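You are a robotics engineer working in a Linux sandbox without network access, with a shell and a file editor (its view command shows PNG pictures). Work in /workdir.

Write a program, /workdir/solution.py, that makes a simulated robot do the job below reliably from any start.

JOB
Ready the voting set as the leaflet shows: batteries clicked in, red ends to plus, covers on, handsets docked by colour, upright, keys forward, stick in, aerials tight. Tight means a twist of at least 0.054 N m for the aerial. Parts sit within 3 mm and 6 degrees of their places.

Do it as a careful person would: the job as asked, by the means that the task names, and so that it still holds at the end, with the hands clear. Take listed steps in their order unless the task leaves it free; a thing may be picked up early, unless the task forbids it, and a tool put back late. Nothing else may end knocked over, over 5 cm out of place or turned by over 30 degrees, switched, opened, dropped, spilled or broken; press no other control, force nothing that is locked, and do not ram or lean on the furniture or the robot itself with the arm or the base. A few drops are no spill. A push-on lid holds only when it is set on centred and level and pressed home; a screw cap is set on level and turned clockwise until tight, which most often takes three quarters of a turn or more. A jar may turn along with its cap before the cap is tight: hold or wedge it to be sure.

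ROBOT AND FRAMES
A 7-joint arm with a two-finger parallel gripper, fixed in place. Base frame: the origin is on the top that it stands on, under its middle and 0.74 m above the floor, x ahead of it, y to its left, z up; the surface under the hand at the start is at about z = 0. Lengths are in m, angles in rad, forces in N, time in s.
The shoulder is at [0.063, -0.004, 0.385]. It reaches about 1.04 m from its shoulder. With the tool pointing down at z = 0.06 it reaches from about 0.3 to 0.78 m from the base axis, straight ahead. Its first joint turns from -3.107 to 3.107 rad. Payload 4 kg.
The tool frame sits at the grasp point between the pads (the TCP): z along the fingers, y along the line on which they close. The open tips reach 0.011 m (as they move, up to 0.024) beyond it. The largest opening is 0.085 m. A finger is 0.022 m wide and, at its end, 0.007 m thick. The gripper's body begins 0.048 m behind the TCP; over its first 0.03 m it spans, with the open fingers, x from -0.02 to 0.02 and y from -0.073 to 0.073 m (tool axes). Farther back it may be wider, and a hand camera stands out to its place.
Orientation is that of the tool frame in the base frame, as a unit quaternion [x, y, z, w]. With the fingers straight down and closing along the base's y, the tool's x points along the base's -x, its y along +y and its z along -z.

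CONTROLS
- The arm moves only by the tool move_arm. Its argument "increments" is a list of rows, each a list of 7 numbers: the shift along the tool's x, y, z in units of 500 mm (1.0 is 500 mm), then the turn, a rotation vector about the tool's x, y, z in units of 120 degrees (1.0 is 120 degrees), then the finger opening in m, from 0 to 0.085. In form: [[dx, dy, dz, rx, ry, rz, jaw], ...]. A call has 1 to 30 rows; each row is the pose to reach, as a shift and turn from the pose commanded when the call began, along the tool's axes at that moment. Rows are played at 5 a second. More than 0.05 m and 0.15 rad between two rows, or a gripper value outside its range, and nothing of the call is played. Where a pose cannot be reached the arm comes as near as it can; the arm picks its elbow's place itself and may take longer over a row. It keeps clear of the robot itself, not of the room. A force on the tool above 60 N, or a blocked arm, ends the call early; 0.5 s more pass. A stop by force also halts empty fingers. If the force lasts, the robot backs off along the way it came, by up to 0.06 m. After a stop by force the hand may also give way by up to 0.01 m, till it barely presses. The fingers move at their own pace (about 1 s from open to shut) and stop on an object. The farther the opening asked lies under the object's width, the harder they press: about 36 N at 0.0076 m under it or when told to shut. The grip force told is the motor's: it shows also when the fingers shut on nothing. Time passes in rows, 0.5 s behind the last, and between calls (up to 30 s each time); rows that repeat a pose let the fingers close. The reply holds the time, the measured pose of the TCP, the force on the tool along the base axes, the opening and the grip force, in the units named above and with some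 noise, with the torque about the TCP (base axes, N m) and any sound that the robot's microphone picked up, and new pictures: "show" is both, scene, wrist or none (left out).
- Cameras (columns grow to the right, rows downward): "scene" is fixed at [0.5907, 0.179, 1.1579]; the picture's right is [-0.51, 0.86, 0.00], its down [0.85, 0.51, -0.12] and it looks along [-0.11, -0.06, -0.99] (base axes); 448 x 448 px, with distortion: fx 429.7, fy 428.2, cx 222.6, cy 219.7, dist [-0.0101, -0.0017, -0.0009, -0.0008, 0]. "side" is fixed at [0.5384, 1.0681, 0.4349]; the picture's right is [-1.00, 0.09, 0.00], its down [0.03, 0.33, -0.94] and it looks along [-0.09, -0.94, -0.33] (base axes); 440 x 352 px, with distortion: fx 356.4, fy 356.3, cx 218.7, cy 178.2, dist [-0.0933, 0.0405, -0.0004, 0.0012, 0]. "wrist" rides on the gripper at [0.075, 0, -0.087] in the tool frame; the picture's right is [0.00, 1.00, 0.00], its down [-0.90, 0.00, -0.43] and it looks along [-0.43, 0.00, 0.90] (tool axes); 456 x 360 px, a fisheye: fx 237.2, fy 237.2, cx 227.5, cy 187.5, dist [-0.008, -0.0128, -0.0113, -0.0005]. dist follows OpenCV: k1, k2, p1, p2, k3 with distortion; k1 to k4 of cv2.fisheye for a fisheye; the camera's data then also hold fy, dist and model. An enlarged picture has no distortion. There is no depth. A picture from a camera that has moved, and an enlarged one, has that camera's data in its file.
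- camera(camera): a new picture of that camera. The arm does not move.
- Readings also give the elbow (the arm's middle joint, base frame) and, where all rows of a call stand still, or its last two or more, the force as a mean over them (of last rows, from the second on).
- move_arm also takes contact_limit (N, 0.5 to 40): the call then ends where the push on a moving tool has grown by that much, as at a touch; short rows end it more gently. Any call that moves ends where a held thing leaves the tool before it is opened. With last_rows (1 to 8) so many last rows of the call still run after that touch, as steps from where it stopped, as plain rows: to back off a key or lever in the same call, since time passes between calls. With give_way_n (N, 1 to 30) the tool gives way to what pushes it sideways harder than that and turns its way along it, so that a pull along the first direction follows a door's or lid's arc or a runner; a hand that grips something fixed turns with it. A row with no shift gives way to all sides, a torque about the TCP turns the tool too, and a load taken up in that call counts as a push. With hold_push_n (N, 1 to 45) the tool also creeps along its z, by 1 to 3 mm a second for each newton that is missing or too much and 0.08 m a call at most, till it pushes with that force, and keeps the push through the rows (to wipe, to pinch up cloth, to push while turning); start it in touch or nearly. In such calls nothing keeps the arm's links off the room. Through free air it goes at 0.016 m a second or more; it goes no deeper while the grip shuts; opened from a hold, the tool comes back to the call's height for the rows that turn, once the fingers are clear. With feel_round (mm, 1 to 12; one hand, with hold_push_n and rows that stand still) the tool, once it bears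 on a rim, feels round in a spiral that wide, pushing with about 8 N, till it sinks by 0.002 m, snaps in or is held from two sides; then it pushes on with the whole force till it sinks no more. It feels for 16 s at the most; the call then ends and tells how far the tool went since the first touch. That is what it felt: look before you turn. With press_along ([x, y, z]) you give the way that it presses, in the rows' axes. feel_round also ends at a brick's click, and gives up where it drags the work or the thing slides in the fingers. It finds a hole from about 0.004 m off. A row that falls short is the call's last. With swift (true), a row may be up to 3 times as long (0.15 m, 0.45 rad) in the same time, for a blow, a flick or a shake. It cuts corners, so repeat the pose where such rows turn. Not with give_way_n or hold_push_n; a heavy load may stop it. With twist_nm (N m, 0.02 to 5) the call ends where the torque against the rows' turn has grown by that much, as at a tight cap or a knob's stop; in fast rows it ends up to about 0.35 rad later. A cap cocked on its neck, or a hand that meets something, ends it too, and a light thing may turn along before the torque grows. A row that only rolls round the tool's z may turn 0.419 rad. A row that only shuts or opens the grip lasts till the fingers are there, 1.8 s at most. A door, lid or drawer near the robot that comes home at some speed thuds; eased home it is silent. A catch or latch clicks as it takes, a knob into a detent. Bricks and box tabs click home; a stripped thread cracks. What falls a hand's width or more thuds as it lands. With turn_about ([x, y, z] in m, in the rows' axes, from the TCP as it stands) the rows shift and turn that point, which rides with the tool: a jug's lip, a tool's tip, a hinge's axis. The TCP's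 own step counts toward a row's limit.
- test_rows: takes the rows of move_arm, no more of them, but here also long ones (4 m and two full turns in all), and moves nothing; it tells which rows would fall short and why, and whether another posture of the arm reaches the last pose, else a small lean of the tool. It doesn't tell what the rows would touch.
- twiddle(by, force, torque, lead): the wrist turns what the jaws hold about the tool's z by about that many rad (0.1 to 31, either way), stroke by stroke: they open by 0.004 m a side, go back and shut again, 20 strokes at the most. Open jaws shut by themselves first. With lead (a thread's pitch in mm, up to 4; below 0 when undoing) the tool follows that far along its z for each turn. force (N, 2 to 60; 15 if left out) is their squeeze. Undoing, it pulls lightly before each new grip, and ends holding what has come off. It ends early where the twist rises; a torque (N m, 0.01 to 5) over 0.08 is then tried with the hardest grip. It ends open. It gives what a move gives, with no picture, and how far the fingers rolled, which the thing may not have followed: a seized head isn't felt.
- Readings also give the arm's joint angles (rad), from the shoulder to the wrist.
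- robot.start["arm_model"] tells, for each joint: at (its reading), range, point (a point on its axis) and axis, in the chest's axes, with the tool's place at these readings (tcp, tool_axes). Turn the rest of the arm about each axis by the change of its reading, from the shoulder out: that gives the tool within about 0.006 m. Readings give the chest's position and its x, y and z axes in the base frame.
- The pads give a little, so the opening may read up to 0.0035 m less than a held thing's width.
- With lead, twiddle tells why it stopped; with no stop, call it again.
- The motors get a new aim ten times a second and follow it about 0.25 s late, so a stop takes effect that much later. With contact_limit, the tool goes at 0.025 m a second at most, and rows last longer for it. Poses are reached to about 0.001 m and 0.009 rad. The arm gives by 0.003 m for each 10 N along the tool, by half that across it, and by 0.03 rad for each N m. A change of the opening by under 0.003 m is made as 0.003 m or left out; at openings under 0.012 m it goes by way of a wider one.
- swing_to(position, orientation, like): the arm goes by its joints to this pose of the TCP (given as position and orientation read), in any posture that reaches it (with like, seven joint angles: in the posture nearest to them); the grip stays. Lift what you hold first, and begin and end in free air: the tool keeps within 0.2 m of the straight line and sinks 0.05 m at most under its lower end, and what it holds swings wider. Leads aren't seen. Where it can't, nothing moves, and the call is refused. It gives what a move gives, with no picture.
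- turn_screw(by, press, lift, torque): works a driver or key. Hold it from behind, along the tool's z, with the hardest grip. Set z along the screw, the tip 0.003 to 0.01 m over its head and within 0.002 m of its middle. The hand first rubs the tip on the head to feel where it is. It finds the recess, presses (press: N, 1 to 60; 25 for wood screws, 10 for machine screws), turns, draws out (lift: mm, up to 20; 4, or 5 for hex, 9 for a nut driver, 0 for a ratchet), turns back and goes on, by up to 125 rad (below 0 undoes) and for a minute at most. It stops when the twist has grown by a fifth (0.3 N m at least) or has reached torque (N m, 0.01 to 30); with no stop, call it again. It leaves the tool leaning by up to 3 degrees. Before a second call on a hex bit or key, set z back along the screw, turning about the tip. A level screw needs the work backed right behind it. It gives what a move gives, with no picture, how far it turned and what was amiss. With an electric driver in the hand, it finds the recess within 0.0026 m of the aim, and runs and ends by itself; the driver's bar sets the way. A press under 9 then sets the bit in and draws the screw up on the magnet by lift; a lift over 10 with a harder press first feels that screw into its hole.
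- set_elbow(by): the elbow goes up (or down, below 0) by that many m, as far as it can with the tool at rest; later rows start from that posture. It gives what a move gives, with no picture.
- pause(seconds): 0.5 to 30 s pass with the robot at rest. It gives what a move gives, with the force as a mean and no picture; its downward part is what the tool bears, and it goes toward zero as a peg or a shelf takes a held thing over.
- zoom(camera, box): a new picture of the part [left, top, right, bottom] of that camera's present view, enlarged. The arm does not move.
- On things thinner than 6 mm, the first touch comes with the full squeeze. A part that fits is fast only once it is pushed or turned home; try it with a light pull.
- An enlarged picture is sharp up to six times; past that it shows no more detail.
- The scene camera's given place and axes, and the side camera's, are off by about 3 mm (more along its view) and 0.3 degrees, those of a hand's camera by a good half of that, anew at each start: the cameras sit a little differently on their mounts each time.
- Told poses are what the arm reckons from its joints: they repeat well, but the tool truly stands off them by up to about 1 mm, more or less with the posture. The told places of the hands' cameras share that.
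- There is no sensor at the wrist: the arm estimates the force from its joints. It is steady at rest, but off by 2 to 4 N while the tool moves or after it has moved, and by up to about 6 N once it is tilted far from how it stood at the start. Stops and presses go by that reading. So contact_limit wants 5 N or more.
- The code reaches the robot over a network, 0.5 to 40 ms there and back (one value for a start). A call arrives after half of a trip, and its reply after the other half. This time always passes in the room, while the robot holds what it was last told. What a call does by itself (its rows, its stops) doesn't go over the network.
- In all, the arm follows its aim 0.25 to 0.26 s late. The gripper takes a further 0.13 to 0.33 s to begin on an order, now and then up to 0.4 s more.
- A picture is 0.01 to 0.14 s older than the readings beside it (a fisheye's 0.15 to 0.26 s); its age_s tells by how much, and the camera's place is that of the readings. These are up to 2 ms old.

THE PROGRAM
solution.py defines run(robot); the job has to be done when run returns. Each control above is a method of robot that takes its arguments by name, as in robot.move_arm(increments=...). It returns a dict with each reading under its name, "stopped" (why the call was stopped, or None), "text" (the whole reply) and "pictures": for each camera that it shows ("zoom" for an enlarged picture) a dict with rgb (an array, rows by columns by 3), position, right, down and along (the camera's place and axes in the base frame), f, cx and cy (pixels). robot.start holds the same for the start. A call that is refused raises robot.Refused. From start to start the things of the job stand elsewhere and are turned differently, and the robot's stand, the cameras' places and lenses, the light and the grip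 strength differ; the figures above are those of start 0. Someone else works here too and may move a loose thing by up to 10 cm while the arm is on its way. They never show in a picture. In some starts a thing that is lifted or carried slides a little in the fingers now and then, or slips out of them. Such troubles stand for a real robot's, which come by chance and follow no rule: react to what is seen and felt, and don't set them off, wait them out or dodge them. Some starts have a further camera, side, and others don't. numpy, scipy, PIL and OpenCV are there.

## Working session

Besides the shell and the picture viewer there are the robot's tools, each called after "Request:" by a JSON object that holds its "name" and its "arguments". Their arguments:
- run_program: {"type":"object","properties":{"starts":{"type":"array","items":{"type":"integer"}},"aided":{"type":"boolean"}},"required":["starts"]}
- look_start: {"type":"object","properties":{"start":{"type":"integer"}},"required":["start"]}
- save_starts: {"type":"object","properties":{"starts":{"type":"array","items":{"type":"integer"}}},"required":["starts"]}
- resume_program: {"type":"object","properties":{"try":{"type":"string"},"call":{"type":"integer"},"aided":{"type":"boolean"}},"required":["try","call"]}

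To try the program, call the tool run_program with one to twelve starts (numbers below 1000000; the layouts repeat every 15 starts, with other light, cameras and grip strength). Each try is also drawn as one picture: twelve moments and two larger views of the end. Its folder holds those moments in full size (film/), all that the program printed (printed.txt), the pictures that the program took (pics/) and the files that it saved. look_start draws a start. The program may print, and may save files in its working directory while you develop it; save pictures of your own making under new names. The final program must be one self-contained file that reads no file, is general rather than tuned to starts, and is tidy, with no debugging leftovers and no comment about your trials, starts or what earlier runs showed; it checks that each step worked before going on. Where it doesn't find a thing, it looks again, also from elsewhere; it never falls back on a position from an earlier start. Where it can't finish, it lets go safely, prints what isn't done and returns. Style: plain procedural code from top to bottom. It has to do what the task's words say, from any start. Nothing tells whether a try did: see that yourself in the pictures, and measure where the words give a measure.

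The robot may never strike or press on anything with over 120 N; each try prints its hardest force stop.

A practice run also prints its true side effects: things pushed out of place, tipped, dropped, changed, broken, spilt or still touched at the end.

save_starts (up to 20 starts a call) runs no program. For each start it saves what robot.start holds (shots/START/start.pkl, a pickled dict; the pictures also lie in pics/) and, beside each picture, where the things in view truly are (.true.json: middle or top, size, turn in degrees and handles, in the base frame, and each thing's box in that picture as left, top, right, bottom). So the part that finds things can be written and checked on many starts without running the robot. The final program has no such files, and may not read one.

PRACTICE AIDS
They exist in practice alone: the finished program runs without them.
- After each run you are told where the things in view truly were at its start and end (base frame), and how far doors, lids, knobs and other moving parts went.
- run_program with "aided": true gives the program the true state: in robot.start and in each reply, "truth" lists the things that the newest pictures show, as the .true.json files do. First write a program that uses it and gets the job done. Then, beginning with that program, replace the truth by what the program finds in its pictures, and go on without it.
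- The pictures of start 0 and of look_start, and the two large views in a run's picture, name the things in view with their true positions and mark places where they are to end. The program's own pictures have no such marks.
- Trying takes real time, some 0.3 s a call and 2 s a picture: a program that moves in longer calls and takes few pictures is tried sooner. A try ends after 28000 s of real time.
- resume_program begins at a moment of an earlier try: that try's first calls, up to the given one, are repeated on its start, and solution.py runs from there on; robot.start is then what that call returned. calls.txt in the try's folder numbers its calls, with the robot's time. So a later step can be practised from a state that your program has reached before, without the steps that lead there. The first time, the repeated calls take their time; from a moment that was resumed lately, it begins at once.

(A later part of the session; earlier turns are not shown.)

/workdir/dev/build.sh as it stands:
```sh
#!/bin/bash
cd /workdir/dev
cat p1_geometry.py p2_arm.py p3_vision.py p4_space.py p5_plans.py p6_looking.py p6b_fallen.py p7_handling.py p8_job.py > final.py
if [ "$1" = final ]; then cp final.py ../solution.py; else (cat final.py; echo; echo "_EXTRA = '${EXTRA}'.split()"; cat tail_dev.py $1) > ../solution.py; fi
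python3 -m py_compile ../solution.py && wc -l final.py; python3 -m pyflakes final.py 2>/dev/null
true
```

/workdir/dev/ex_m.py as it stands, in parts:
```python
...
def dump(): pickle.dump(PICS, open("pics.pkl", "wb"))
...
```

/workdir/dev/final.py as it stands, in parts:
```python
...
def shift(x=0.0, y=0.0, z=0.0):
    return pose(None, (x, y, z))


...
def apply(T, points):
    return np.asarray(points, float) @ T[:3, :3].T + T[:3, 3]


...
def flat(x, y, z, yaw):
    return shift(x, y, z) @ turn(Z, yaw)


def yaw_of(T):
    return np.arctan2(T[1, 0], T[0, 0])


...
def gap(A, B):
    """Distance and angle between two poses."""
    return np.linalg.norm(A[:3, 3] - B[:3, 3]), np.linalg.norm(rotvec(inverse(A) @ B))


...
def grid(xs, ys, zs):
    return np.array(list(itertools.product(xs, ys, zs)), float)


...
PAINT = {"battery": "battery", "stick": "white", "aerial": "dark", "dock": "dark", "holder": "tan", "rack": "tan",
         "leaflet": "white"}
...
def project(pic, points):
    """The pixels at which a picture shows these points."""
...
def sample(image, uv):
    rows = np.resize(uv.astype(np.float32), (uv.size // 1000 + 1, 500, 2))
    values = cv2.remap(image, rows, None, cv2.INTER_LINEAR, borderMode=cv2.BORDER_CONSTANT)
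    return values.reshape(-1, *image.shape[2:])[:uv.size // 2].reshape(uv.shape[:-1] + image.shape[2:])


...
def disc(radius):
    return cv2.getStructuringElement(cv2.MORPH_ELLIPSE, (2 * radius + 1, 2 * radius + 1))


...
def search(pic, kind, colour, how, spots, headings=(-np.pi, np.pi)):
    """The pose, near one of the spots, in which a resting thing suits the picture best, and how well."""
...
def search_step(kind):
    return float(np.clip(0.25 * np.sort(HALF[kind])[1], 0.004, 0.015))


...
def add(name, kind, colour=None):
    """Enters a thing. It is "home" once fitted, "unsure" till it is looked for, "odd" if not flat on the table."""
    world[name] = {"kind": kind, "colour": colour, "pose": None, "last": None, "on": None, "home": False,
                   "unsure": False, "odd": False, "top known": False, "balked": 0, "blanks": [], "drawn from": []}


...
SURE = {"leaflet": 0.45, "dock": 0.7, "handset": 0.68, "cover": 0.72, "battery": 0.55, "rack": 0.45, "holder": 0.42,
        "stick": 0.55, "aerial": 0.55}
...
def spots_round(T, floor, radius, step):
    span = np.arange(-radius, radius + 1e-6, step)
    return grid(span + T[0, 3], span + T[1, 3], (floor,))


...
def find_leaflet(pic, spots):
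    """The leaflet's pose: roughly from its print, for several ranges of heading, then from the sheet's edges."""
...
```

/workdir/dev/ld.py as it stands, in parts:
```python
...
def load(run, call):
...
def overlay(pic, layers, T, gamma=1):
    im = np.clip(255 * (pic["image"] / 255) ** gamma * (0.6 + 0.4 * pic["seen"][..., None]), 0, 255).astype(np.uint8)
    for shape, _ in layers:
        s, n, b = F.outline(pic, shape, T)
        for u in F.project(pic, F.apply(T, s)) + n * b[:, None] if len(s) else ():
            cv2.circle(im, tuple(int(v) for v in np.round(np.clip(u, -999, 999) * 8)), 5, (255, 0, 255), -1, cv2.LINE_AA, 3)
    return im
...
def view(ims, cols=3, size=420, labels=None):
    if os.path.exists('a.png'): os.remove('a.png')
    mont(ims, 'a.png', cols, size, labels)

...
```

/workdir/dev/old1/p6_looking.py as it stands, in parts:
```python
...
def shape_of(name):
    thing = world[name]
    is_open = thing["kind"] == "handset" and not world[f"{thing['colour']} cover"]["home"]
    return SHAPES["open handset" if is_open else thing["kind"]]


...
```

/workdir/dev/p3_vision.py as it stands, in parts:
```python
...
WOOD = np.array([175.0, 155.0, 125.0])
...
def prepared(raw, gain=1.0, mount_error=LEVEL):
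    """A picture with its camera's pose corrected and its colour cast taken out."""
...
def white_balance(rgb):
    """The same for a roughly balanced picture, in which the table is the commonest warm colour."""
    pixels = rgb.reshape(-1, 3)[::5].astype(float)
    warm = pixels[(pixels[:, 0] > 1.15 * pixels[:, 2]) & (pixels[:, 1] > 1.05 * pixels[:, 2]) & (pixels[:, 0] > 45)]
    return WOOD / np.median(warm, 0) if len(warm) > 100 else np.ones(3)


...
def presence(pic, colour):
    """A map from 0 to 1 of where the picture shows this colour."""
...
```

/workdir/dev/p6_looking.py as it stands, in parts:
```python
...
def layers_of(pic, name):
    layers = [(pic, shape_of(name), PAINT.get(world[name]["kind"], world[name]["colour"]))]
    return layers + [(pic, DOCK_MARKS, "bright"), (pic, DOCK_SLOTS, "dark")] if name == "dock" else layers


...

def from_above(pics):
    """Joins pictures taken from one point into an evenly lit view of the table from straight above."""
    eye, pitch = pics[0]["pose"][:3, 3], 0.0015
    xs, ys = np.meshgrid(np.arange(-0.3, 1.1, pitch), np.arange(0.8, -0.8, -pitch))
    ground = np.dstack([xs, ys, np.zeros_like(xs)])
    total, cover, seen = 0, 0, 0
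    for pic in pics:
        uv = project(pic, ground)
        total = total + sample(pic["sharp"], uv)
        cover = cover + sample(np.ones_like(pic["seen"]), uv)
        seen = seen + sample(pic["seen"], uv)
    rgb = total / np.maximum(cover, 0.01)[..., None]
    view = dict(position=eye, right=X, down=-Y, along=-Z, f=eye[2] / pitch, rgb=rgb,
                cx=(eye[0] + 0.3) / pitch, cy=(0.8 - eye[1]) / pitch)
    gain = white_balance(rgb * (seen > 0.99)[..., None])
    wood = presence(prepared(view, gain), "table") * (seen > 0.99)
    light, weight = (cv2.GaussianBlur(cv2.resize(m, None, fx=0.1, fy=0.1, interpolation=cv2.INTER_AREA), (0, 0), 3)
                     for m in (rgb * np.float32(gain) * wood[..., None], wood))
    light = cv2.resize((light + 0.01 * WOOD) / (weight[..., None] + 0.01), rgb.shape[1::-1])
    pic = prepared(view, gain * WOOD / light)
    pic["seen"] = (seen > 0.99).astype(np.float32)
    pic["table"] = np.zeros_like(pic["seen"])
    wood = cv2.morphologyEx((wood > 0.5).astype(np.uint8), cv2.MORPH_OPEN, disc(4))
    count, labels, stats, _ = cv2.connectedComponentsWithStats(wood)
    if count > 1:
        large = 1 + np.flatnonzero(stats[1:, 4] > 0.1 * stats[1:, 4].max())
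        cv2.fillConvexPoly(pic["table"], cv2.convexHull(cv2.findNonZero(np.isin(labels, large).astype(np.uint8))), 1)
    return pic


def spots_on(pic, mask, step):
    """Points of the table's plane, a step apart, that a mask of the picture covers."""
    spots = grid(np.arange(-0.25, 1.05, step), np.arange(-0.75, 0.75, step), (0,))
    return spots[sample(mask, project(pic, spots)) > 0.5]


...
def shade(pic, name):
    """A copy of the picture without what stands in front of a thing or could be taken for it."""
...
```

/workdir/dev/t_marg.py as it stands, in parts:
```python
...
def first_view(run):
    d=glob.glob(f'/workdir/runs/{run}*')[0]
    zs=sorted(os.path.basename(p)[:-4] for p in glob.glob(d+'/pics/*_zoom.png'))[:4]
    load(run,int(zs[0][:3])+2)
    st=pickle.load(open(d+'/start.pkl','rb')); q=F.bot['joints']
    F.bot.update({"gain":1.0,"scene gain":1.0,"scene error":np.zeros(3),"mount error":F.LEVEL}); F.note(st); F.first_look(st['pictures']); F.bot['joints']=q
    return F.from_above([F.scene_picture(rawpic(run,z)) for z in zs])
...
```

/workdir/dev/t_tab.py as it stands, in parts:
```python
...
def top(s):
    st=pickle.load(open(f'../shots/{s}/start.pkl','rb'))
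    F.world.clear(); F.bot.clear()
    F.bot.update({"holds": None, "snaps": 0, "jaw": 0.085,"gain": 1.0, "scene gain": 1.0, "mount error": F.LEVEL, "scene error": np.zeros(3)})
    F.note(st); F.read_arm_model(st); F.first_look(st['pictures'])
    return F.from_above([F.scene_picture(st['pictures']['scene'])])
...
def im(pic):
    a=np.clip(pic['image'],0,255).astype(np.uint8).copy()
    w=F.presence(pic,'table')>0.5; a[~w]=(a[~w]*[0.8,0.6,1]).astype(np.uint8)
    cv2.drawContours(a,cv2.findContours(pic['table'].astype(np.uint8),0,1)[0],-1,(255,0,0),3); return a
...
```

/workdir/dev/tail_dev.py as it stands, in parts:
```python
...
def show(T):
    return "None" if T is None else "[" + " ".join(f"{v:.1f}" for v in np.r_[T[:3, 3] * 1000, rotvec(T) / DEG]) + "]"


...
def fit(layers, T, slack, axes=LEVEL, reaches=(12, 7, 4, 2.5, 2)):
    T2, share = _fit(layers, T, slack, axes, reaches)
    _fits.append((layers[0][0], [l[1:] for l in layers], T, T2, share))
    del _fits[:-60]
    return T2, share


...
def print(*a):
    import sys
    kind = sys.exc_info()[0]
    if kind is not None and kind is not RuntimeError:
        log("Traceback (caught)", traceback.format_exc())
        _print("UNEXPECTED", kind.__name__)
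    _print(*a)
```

View /workdir/dev/a.png

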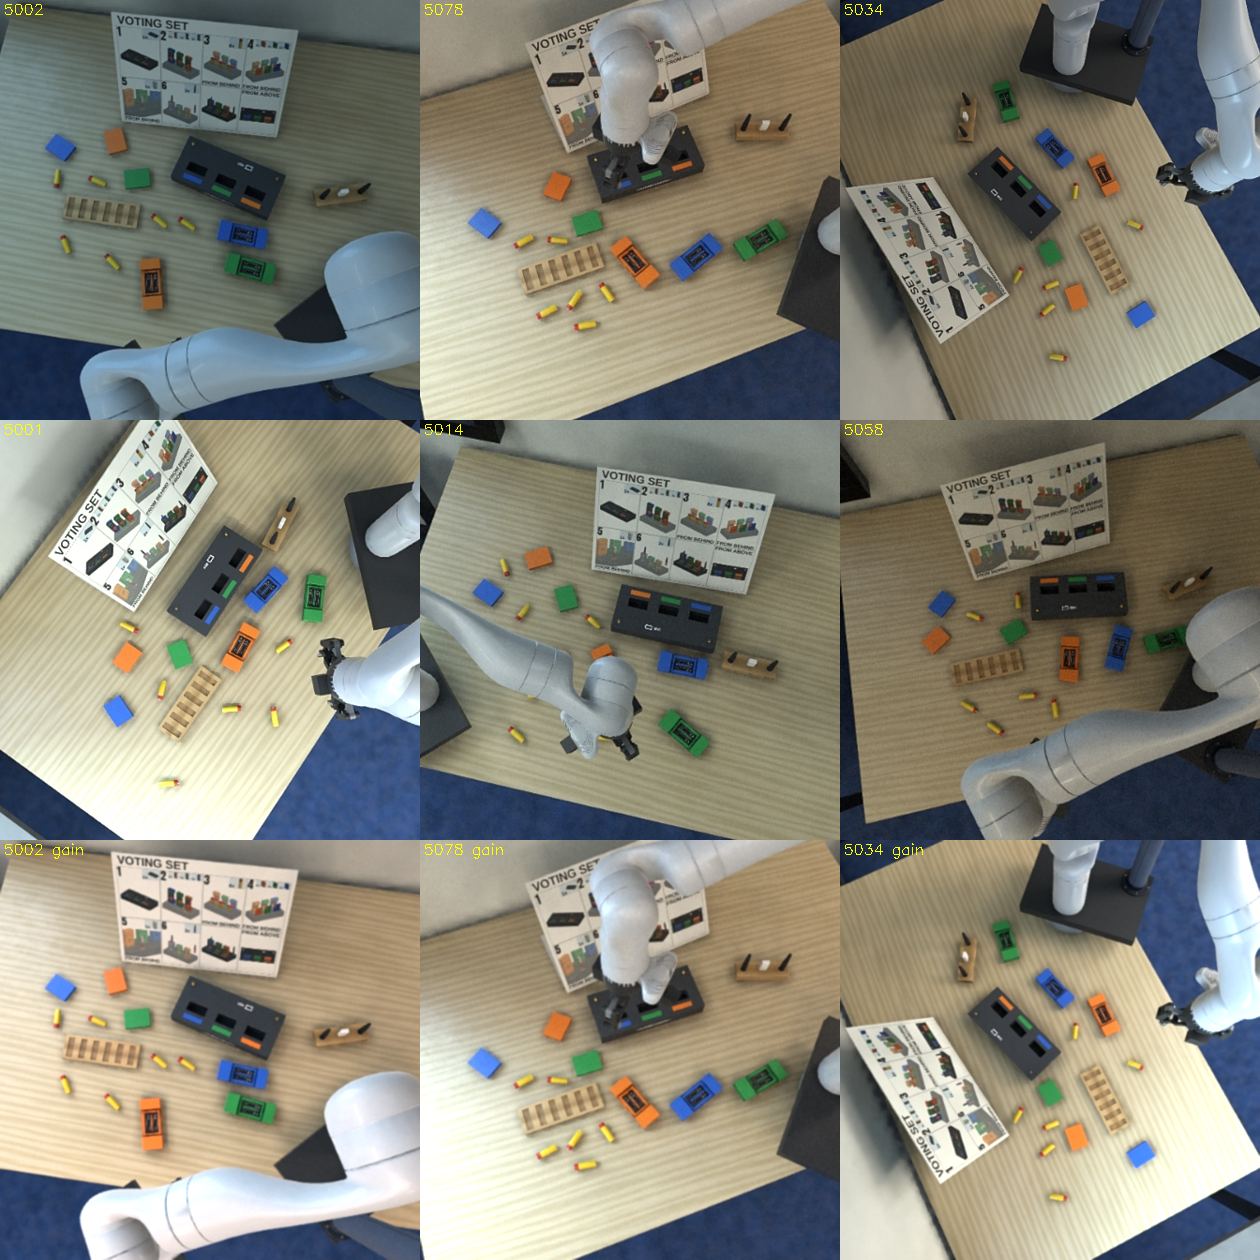

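```bash
cd /workdir/dev; cp p6_looking.py old1/p6_before_grow.py; cp p3_vision.py old1/p3_before_grow.py
python3 - <<'E'
s=open('p6_looking.py').read()
old=s[s.index("    gain = white_balance(rgb * (seen > 0.99)[..., None])"):s.index("    pic[\"seen\"] = (seen > 0.99)")]
new='''    usual = WOOD / white_balance(rgb * (seen > 0.99)[..., None])
    pic = prepared(view, WOOD / usual)
    for _ in range(4):
        wood = presence(pic, "table") * (pic["hsv"][..., 1] > 0.2) * (seen > 0.99)
        light, weight = (cv2.GaussianBlur(cv2.resize(m, None, fx=0.1, fy=0.1, interpolation=cv2.INTER_AREA), (0, 0), 3)
                         for m in (rgb * wood[..., None], wood))
        pic = prepared(view, WOOD / cv2.resize((light + 0.01 * usual) / (weight[..., None] + 0.01), rgb.shape[1::-1]))
'''
s=s.replace(old,new)
open('p6_looking.py','w').write(s)
E
./build.sh; cat > t_tab2.py <<'E'
from t_tab import *
import time
L=[5034,5078,5001,5002,5014,5058,5000,5038]
t=time.time(); a=top(5002); print(time.time()-t)
view([im(first_view('051_start153'))]+[im(top(s)) for s in L],3,420,['153']+[str(s) for s in L])
E
python3 t_tab2.py
```

```text
2548 final.py
1.0615127086639404
```

View /workdir/dev/a.png

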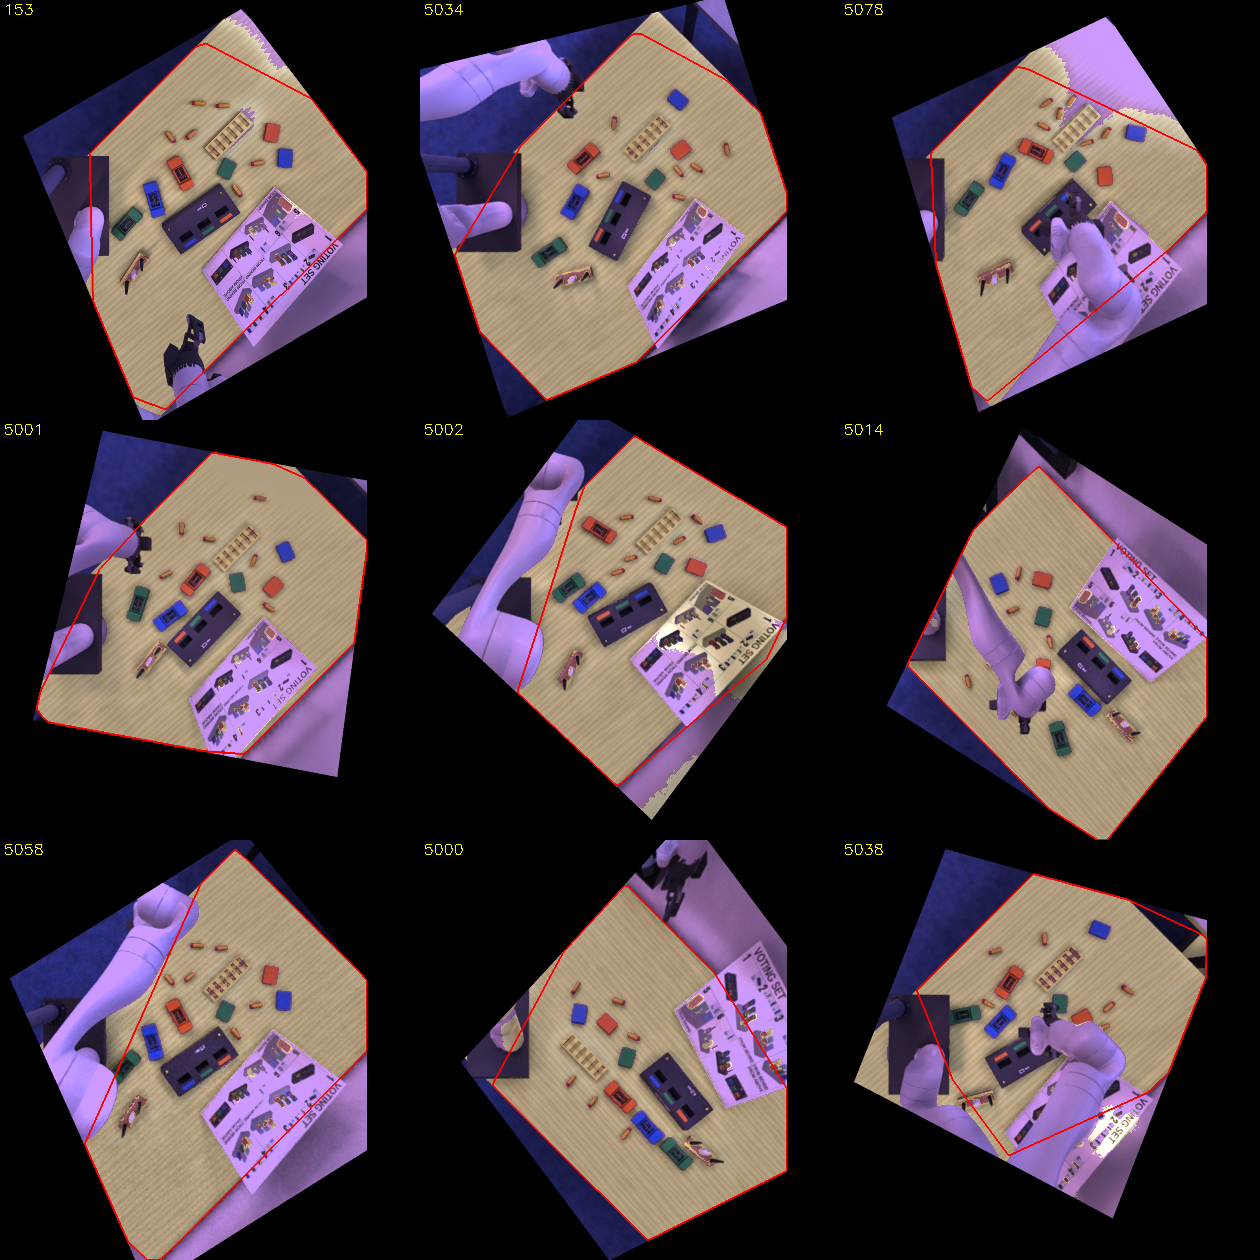

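```bash
cd /workdir/dev; python3 - <<'E'
s=open('p6_looking.py').read()
old=s[s.index("    usual = WOOD / white_balance("):s.index("def spots_on(")]
new='''    seen = (seen > 0.99).astype(np.float32)
    usual = WOOD / white_balance(rgb * seen[..., None])
    pic = prepared(view, WOOD / usual)
    for _ in range(5):
        wood = main_areas(presence(pic, "table") * seen * (cv2.blur(pic["hsv"][..., 1], (7, 7)) > 0.21) > 0.5)
        light, weight = (cv2.GaussianBlur(cv2.resize(m, None, fx=0.1, fy=0.1, interpolation=cv2.INTER_AREA), (0, 0), 3)
                         for m in (rgb * wood[..., None], wood))
        pic = prepared(view, WOOD / cv2.resize((light + 0.01 * usual) / (weight[..., None] + 0.01), rgb.shape[1::-1]))
    pic.update(seen=seen, table=np.zeros_like(seen))
    if wood.any():
        cv2.fillConvexPoly(pic["table"], cv2.convexHull(cv2.findNonZero(wood)), 1)
    return pic


'''
s=s.replace(old,new)
s=s.replace('''def from_above(pics):
    """Joins pictures taken from one point into an evenly lit view of the table from straight above."""
''','''def main_areas(mask):
    """A mask without its thin parts and small islands."""
    _, labels, stats, _ = cv2.connectedComponentsWithStats(cv2.morphologyEx(np.uint8(mask), cv2.MORPH_OPEN, disc(4)))
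    return np.float32(np.isin(labels, 1 + np.flatnonzero(stats[1:, 4] > 0.1 * stats[1:, 4].max(initial=0))))


def from_above(pics):
    """Joins pictures taken from one point into an evenly lit view of the table from straight above.

    The light is taken from the bare wood; each pass finds more of that, out into glare and shade.
    """
''')
open('p6_looking.py','w').write(s)
E
./build.sh; python3 t_tab2.py
```

```text
2554 final.py
1.3473920822143555
```

View /workdir/dev/a.png

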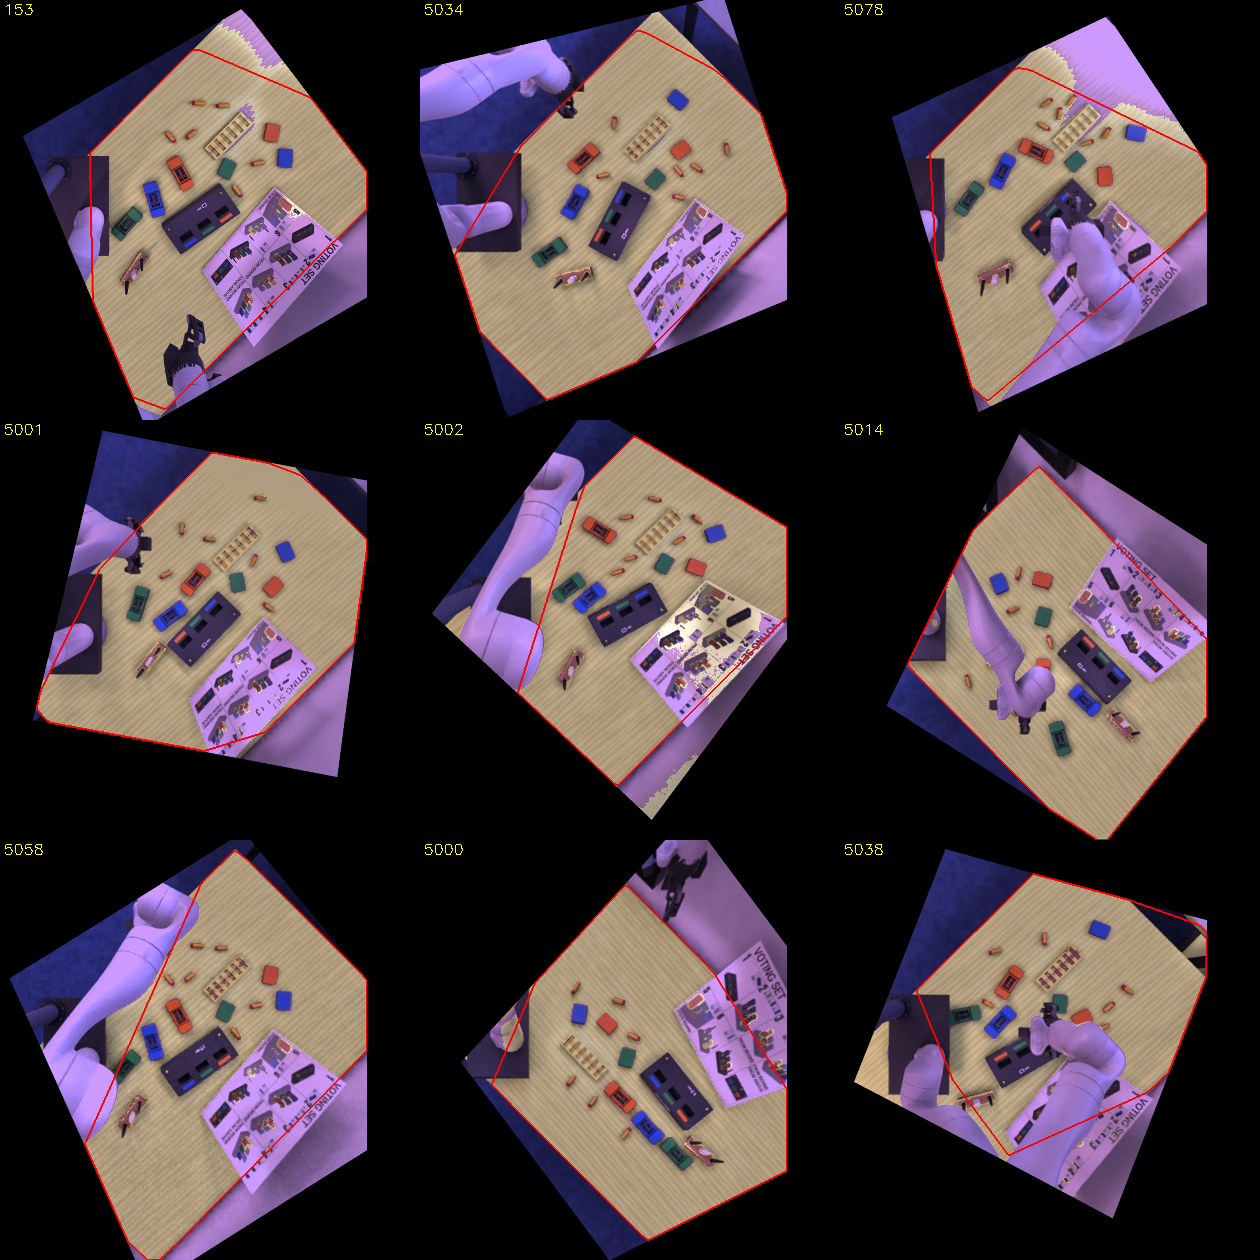

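```bash
cd /workdir/dev; cat > t_all.py <<'E'
from t_tab import *
import sys
def one(s):
    pic=top(s)
    d=json.load(open(f'../shots/{s}/pics/000_scene.true.json')); d=d if isinstance(d,list) else d['things']
    out=[]
    for t in d:
        k=next((k for k in ('cover','battery','handset','dock','rack','holder') if k in t['name']),None)
        if not k: continue
        if 'rack' in t['name']: k='rack'
        col={'battery':'yellow','dock':'dark','rack':F.PAINT['rack'],'holder':F.PAINT['holder']}.get(k,t['name'].split()[0])
        c=np.array(t['centre']); P=F.spots_round(F.shift(*c),c[2],0.06 if k!='dock' else 0.12,0.01)
        if F.sample(pic['seen'],F.project(pic,P)).min()<0.5: continue
        T,sc=F.search(pic,k,col,F.LEVEL,F.spots_round(F.shift(*c),0,0.02,F.search_step(k)))
        inside=F.sample(pic['table'],F.project(pic,c[None]*[1,1,0]))[0]
        out.append((round(float(sc-F.SURE[k]),2),s,t['name'],k,round(float(inside))))
    hue,sat,val=cv2.split(pic['hsv'])
    floor=((np.abs(hue-220)<25)&(sat>0.35)&(val<110)&(pic['seen']>0)).astype(np.uint8)
    floor=cv2.morphologyEx(floor,cv2.MORPH_OPEN,F.disc(6))
    inner=cv2.erode(pic['table'],F.disc(50))
    fl=(round(float((floor*pic['table']).sum()*0.15**2)),round(float((floor*inner).sum()*0.15**2)),s)
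    t=next((t for t in d if 'leaflet' in t['name']),None); lf=None
    if t:
        c=np.array(t['centre']); P=F.spots_round(F.shift(*c),c[2],0.15,0.02)
        if F.sample(pic['seen'],F.project(pic,P)).mean()>0.9:
            F.add('leaflet','leaflet','print')
            T=F.find_leaflet(pic,F.spots_on(pic,pic['table'],F.search_step('leaflet')))
            lf=(999,s) if T is None else (round(float(np.linalg.norm((T[:3,3]-c)[:2])*1000)),s,round((F.yaw_of(T)/F.DEG-t['yaw']+180)%360-180))
    return out,fl,lf
if __name__=='__main__':
    S=sorted(int(os.path.basename(p)) for p in glob.glob('../shots/*'))
    R=mp.Pool(2).map(one,S); pickle.dump(R,open(sys.argv[1],'wb'))
    A=sorted(o for r in R for o in r[0]); print(A[:14]); print('outside',[a for a in A if not a[-1]])
    for k in ('cover','battery','handset','dock','rack','holder'):
        v=[a[0] for a in A if a[3]==k]
        if v: print(k,len(v),np.percentile(v,[0,1,5,50]))
    print('floor',sorted([r[1] for r in R],reverse=True)[:8])
    L=sorted([r[2] for r in R if r[2]],reverse=True); print('leaflet',len(L),L[:10],L[len(L)//2])
E
python3 -c "
import json
d=json.load(open('../shots/5002/pics/000_scene.true.json')); d=d if isinstance(d,list) else d['things']; print([t['name'] for t in d]); print(d[0])"
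time python3 t_all.py /tmp/new.pkl
```

```text
['voting dock', 'blue voting handset', 'green voting handset', 'orange voting handset', 'battery', 'battery', 'blue battery cover', 'battery', 'battery', 'green battery cover', 'battery', 'battery', 'orange battery cover', 'aerial', 'aerial', 'receiver stick']
{'name': 'voting dock', 'centre': [0.475, 0.073, 0.027], 'size': [0.27, 0.12, 0.053], 'yaw': -151.0, 'tilt': 0, 'foot_top_z': [0.0, 0.053], 'box': [182, 145, 305, 235]}
[(-0.07, 50, 'green voting handset', 'handset', 1), (-0.05, 5058, 'battery', 'battery', 1), (-0.03, 5022, 'battery', 'battery', 1), (0.02, 15, 'battery', 'battery', 1), (0.04, 3, 'voting dock', 'dock', 1), (0.05, 5034, 'battery', 'battery', 1), (0.06, 15, 'battery', 'battery', 1), (0.06, 16, 'battery', 'battery', 1), (0.07, 5020, 'blue battery cover', 'cover', 1), (0.09, 5092, 'blue battery cover', 'cover', 1), (0.1, 5049, 'battery', 'battery', 1), (0.1, 5084, 'battery', 'battery', 1), (0.1, 5084, 'battery', 'battery', 1), (0.11, 5010, 'battery', 'battery', 1)]
outside []
cover 348 [0.07 0.18 0.26 0.28]
battery 655 [-0.05  0.1   0.2   0.39]
handset 274 [-0.07    0.2638  0.31    0.32  ]
dock 87 [0.04   0.1088 0.21   0.29  ]
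floor [(140, 13, 5038), (2, 0, 5090), (0, 0, 5098), (0, 0, 5097), (0, 0, 5096), (0, 0, 5095), (0, 0, 5094), (0, 0, 5093)]Traceback (most recent call last):
  File "/workdir/dev/t_all.py", line 38, in <module>
    L=sorted([r[2] for r in R if r[2]],reverse=True); print('leaflet',len(L),L[:10],L[len(L)//2])
                                                                                    ~^^^^^^^^^^^
IndexError: list index out of range

real	2m11.304s
user	3m56.321s
sys	0m7.512s
```

```bash
cd /workdir/dev; cat > t_lf.py <<'E'
from t_tab import *
import sys
def one(s):
    pic=top(s); F.add('leaflet','leaflet','print')
    T=F.find_leaflet(pic,F.spots_on(pic,pic['table'],F.search_step('leaflet')))
    return s,T,pic['seen'],{k:pic[k] for k in ('pose','f','cx','cy')}
if __name__=='__main__':
    S=sorted(int(os.path.basename(p)) for p in glob.glob('../shots/*'))
    R=mp.Pool(2).map(one,S); out=[]
    for lay in range(15):
        Ts=[T for s,T,_,_ in R if s%15==lay and T is not None]
        M=min(Ts,key=lambda A:sum(min(F.gap(A,B)[0],0.03) for B in Ts))
        for s,T,seen,pic in R:
            if s%15==lay:
                P=F.apply(M@F.SHEET,F.grid(range(-180,181,20),range(-130,131,20),(0,))*F.MM)
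                v=round(float(F.sample(seen,F.project(pic,P)).mean()),2)
                out.append((999 if T is None else round(F.gap(T,M)[0]*1000),s,v))
    L=sorted([o for o in out if o[2]>0.85],reverse=True); print(len(L),L[:12],[o for o in out if o[1] in (5002,5014,151)])
E
time python3 t_lf.py
cp p6_looking.py /tmp/p6_new.py; cp old1/p6_before_grow.py p6_looking.py; ./build.sh; sed -i 's/^    L=sorted.*$//' t_all.py;  python3 t_all.py /tmp/old.pkl; cp /tmp/p6_new.py p6_looking.py; ./build.sh
```

```text
81 [(999, 5039, 1.0), (999, 50, 0.92), (999, 16, 1.0), (18, 5094, 0.94), (14, 5084, 1.0), (12, 5098, 0.96), (12, 1004, 1.0), (12, 2, 0.97), (11, 5033, 1.0), (10, 5047, 1.0), (10, 5040, 1.0), (10, 5029, 0.98)] [(7, 151, 1.0), (10, 5014, 1.0), (6, 5002, 1.0)]
2547 final.py
[(-0.07, 50, 'green voting handset', 'handset', 1), (-0.05, 5058, 'battery', 'battery', 1), (-0.03, 5022, 'battery', 'battery', 1), (0.03, 15, 'battery', 'battery', 1), (0.04, 3, 'voting dock', 'dock', 1), (0.05, 5034, 'battery', 'battery', 1), (0.06, 15, 'battery', 'battery', 1), (0.06, 16, 'battery', 'battery', 1), (0.07, 5020, 'blue battery cover', 'cover', 1), (0.08, 19, 'voting dock', 'dock', 1), (0.1, 5049, 'battery', 'battery', 1), (0.1, 5084, 'battery', 'battery', 1), (0.1, 5092, 'blue battery cover', 'cover', 1), (0.11, 5010, 'battery', 'battery', 1)]
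outside [(0.22, 5078, 'battery', 'battery', 0), (0.28, 5034, 'blue battery cover', 'cover', 0), (0.38, 5078, 'battery', 'battery', 0)]
cover 348 [0.07   0.1988 0.26   0.28  ]
battery 655 [-0.05  0.1   0.2   0.39]
handset 274 [-0.07    0.2638  0.31    0.32  ]
dock 87 [0.04   0.0744 0.173  0.29  ]
floor [(0, 0, 5098), (0, 0, 5097), (0, 0, 5096), (0, 0, 5095), (0, 0, 5094), (0, 0, 5093), (0, 0, 5092), (0, 0, 5091)]
2554 final.py
real	5m57.953s
user	10m7.498s
sys	0m8.111s
```

```bash
cd /workdir/dev; diff -q p6_looking.py /tmp/p6_new.py; grep -n "main_areas" final.py; cat > t_lf2.py <<'E'
from t_tab import *
ims=[];lab=[]
for s in (5039,50,16,5094,5038,5002):
    pic=top(s); F.add('leaflet','leaflet','print')
    spots=F.spots_on(pic,pic['table'],F.search_step('leaflet'))
    T=F.find_leaflet(pic,spots)
    sc=[round(F.search(pic,"leaflet","print",F.LEVEL,spots,(h,h+45*F.DEG))[1],2) for h in np.arange(-180,180,45)*F.DEG]
    print(s,show(T),sc)
    a=np.clip(pic['image'],0,255).astype(np.uint8).copy()
    cv2.drawContours(a,cv2.findContours((F.presence(pic,'print')>0.5).astype(np.uint8),1,1)[0],-1,(0,255,0),2)
    cv2.drawContours(a,cv2.findContours(pic['table'].astype(np.uint8),0,1)[0],-1,(255,0,0),3)
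    ims.append(a); lab.append(str(s))
view(ims,3,420,lab)
E
python3 t_lf2.py
```

```text
1209:def main_areas(mask):
1236:        wood = main_areas(presence(pic, "table") * seen * (cv2.blur(pic["hsv"][..., 1], (7, 7)) > 0.21) > 0.5)
5039 None [np.float32(0.65), np.float32(0.64), np.float32(0.53), np.float32(0.36), np.float32(0.11), 0.0, 0.0, np.float32(0.43)]
50 None [np.float32(0.62), np.float32(0.76), np.float32(0.75), np.float32(0.65), np.float32(0.52), 0.0, 0.0, np.float32(0.31)]
16 None [np.float32(0.7), np.float32(0.7), np.float32(0.43), np.float32(0.47), np.float32(0.09), 0.0, np.float32(0.05), np.float32(0.44)]
5094 [633.1 -107.3 0.0 0.0 0.0 -127.6] [np.float32(0.91), np.float32(0.93), np.float32(0.58), np.float32(0.56), np.float32(0.11), 0.0, 0.0, np.float32(0.48)]
5038 None [np.float32(0.28), np.float32(0.29), np.float32(0.32), np.float32(0.27), np.float32(0.12), 0.0, 0.0, np.float32(0.18)]
5002 [644.2 40.9 0.0 0.0 -0.0 -133.4] [np.float32(0.77), np.float32(0.77), np.float32(0.53), np.float32(0.52), np.float32(0.19), 0.0, 0.0, np.float32(0.12)]
```

View /workdir/dev/a.png

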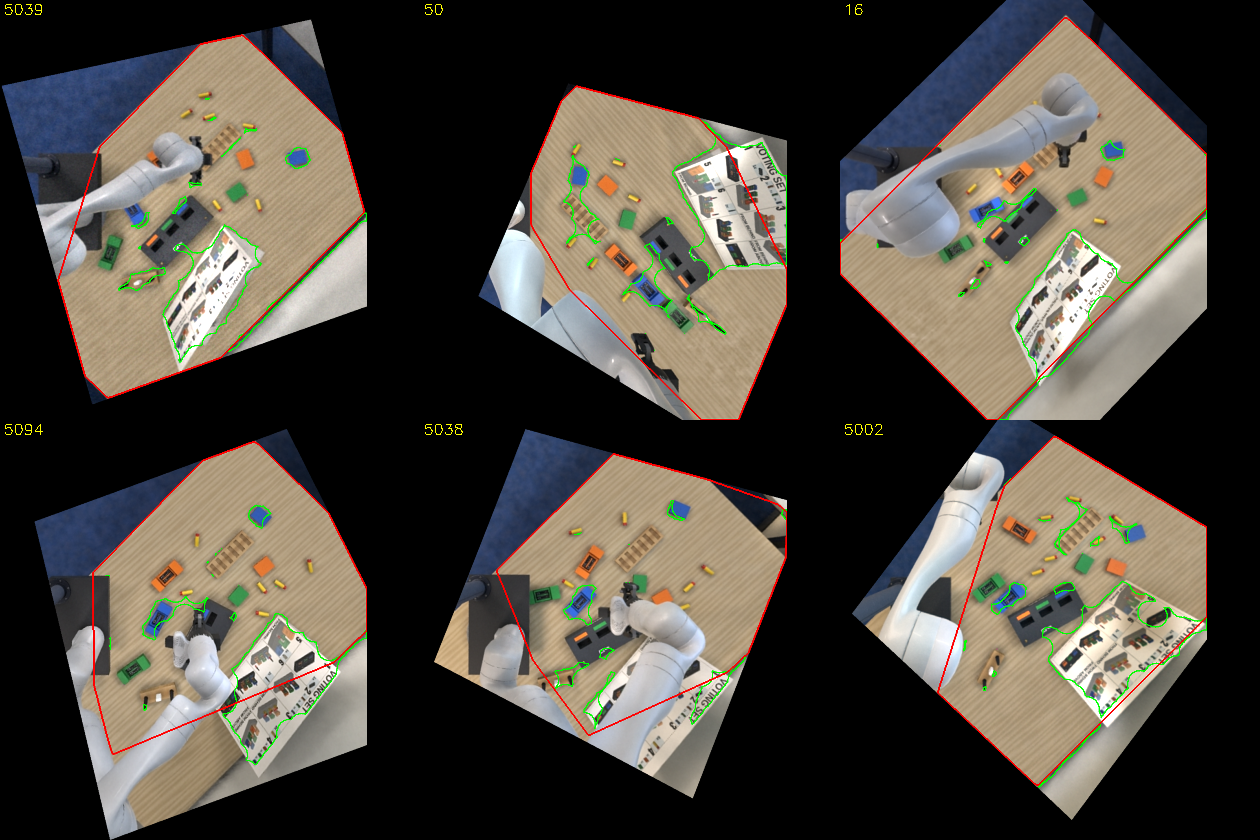

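```bash
cd /workdir/dev; cat > t_lf3.py <<'E'
from t_tab import *
ims=[];lab=[]
for s in (5039,50,16):
    pic=top(s); F.add('leaflet','leaflet','print')
    spots=F.spots_on(pic,pic['table'],F.search_step('leaflet'))
    R=[]
    for heading in np.arange(-180,180,45)*F.DEG:
        rough,score=F.search(pic,"leaflet","print",F.LEVEL,spots,(heading,heading+45*F.DEG))
        for x,y,yaw in F.grid(range(-4,5,2),(0,1.5,3),(-5,0,5)) if score>0.45 else ():
            T,share=F.fit(F.layers_of(pic,"leaflet"),rough@F.flat(0.01*x,0.01*y,0,yaw*F.DEG),(0.02,0.02,0,0,0,0.1),reaches=(16,10,6,3))
            R.append((round(float(share+score),2),round(float(share),2),show(T),T))
    R.sort(key=lambda r:-r[0]); print(s,[r[:3] for r in R[:3]])
    ims.append(overlay(pic,[(F.shape_of('leaflet'),0)],R[0][3])); lab.append(str(s))
for s in (9,5,1):
    pic=top(s); F.add('leaflet','leaflet','print')
    T=F.find_leaflet(pic,F.spots_on(pic,pic['table'],F.search_step('leaflet'))); print(s,show(T))
    if T is not None: ims.append(overlay(pic,[(F.shape_of('leaflet'),0)],T)); lab.append(str(s))
view(ims,3,420,lab)
E
cp old1/p6_before_grow.py p6_looking.py; ./build.sh; python3 t_lf3.py; cp /tmp/p6_new.py p6_looking.py; ./build.sh; python3 t_lf3.py; grep -n "SHEET\|leaflet" p1*.py p4*.py p5*.py p7*.py p6b*.py
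```

```text
2547 final.py
5039 [(1.59, 0.93, '[434.7 -234.0 0.0 0.0 -0.0 -122.9]'), (1.58, 0.92, '[434.3 -234.6 0.0 0.0 -0.0 -122.6]'), (1.58, 0.92, '[434.3 -234.6 0.0 0.0 -0.0 -122.6]')]
50 [(0.89, 0.13, '[757.4 -25.0 -0.0 -0.0 -0.0 -69.9]'), (0.86, 0.1, '[751.5 -3.8 -0.0 -0.0 -0.0 -92.1]'), (0.84, 0.08, '[727.7 -8.2 0.0 0.0 -0.0 -91.6]')]
16 [(1.44, 0.67, '[465.7 -252.3 0.0 -0.0 0.0 -124.2]'), (1.43, 0.67, '[465.7 -252.2 0.0 -0.0 0.0 -124.2]'), (1.43, 0.67, '[465.6 -252.4 0.0 -0.0 -0.0 -124.2]')]
9 [624.7 -121.5 -0.0 0.0 0.0 -127.8]
5 [757.0 -42.3 0.0 0.0 0.0 -62.1]
1 [471.7 -249.8 0.0 -0.0 0.0 -124.2]
2554 final.py
5039 [(0.98, 0.44, '[359.7 -535.9 0.0 -0.0 0.0 -72.4]'), (0.98, 0.44, '[359.7 -535.7 0.0 0.0 0.0 -72.4]'), (0.97, 0.32, '[456.7 -284.7 0.0 -0.0 -0.0 -124.8]')]
50 [(0.92, 0.16, '[758.2 -27.3 0.0 -0.0 -0.0 -68.5]'), (0.84, 0.09, '[740.1 -1.8 0.0 0.0 0.0 -93.4]'), (0.84, 0.08, '[748.7 -9.5 0.0 -0.0 -0.0 -89.6]')]
16 [(0.99, 0.29, '[517.4 -285.1 0.0 -0.0 -0.0 -127.0]'), (0.99, 0.29, '[517.3 -285.3 0.0 -0.0 -0.0 -126.9]'), (0.99, 0.29, '[517.4 -285.3 0.0 -0.0 -0.0 -126.9]')]
9 [624.7 -121.5 -0.0 0.0 0.0 -127.8]
5 [757.1 -42.3 0.0 -0.0 0.0 -62.1]
1 [471.7 -249.8 0.0 -0.0 0.0 -124.2]
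p1_geometry.py:155:# Each frame lies in the middle of its thing; the leaflet's lies in its lower edge.
p1_geometry.py:157:# stick and aerial: z away from the plug or nut.  dock and leaflet: y to the back.
p1_geometry.py:162:    "leaflet": (420, 300, 0)}.items()}
p1_geometry.py:163:SHEET = shift(0, 0.0755, 0.134) @ turn(X, 60 * DEG)
p1_geometry.py:175:    "leaflet": [(apply(SHEET, grid(range(-210, 211, 15), range(-150, 151, 15), (0,)) * MM), 0.0),
p1_geometry.py:178:         "leaflet": "white"}
p4_space.py:11:    """Boxes, as pose and half size, round the robot's stand, the things and the wall behind the leaflet."""
p4_space.py:17:        if name == "leaflet":
p4_space.py:18:            boxes += [(T @ SHEET @ shift(z=-0.03), (0.215, 0.156, 0.035)), (T @ shift(0, 0.44, 0.7), (1.5, 0.2, 0.7))]
p6b_fallen.py:9:        if thing["pose"] is None or name == "leaflet" or name in skip:
p6b_fallen.py:63:        rounding = 0.012 * (name == "leaflet")
p6b_fallen.py:115:    """Which of the spots lie on the table, and neither in the robot's foot nor under the leaflet."""
p6b_fallen.py:117:    if world["leaflet"]["pose"] is not None:
p6b_fallen.py:118:        x, y, _ = apply(inverse(world["leaflet"]["pose"]), spots).T
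p6b_fallen.py:208:        if near["pose"] is not None and not (near["on"] or near["odd"] or near["unsure"] or other == "leaflet"):
```

View /workdir/dev/a.png

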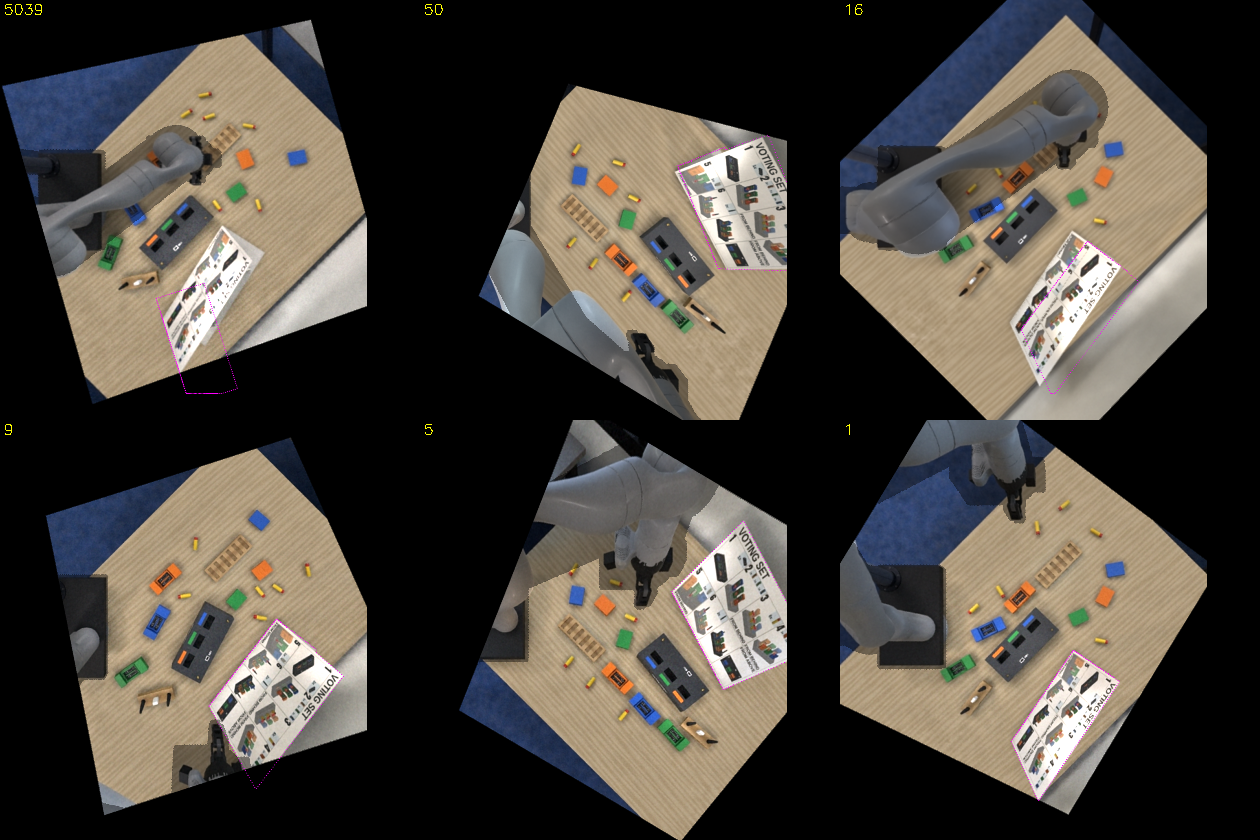

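```bash
cd /workdir/dev; cat > t_lf4.py <<'E'
from t_tab import *
import sys
def rough(pic,spots,lim):
    hue,sat,value=cv2.split(pic['hsv'])
    paper=cv2.morphologyEx(pic["image"][...,2],cv2.MORPH_CLOSE,F.disc(12))
    marks=(pic["image"][...,2]<0.8*paper)&(sat<lim[0])&(paper>110)&(pic["seen"]>0)
    if lim[1]:
        ps=cv2.morphologyEx(sat,cv2.MORPH_OPEN,F.disc(12)); marks&=ps<lim[1]
    pic['maps']['print','is']=cv2.morphologyEx(marks.astype(np.uint8),cv2.MORPH_CLOSE,F.disc(28)).astype(np.float32)
    return [F.search(pic,"leaflet","print",F.LEVEL,spots,(h,h+45*F.DEG)) for h in np.arange(-180,180,45)*F.DEG]
LIMS=[(0.3,0),(0.24,0),(0.2,0),(0.17,0)]
def one(s):
    pic=top(s); F.add('leaflet','leaflet','print'); spots=F.spots_on(pic,pic['table'],F.search_step('leaflet'))
    T=F.find_leaflet(pic,spots)
    return s,T,cv2.resize(pic['seen'],None,fx=1,fy=1).astype(np.uint8),{k:pic[k] for k in ('pose','f','cx','cy')},[rough(pic,spots,l) for l in LIMS]
if __name__=='__main__':
    S=sorted(int(os.path.basename(p)) for p in glob.glob('../shots/*'))
    R=mp.Pool(2).map(one,S); pickle.dump(R,open('/tmp/lf4.pkl','wb'))
E
time python3 t_lf4.py
```

```text
Still running in the background as job /tmp/bash_jobs.1000/2a431b2fe63a (pid 19072).
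```

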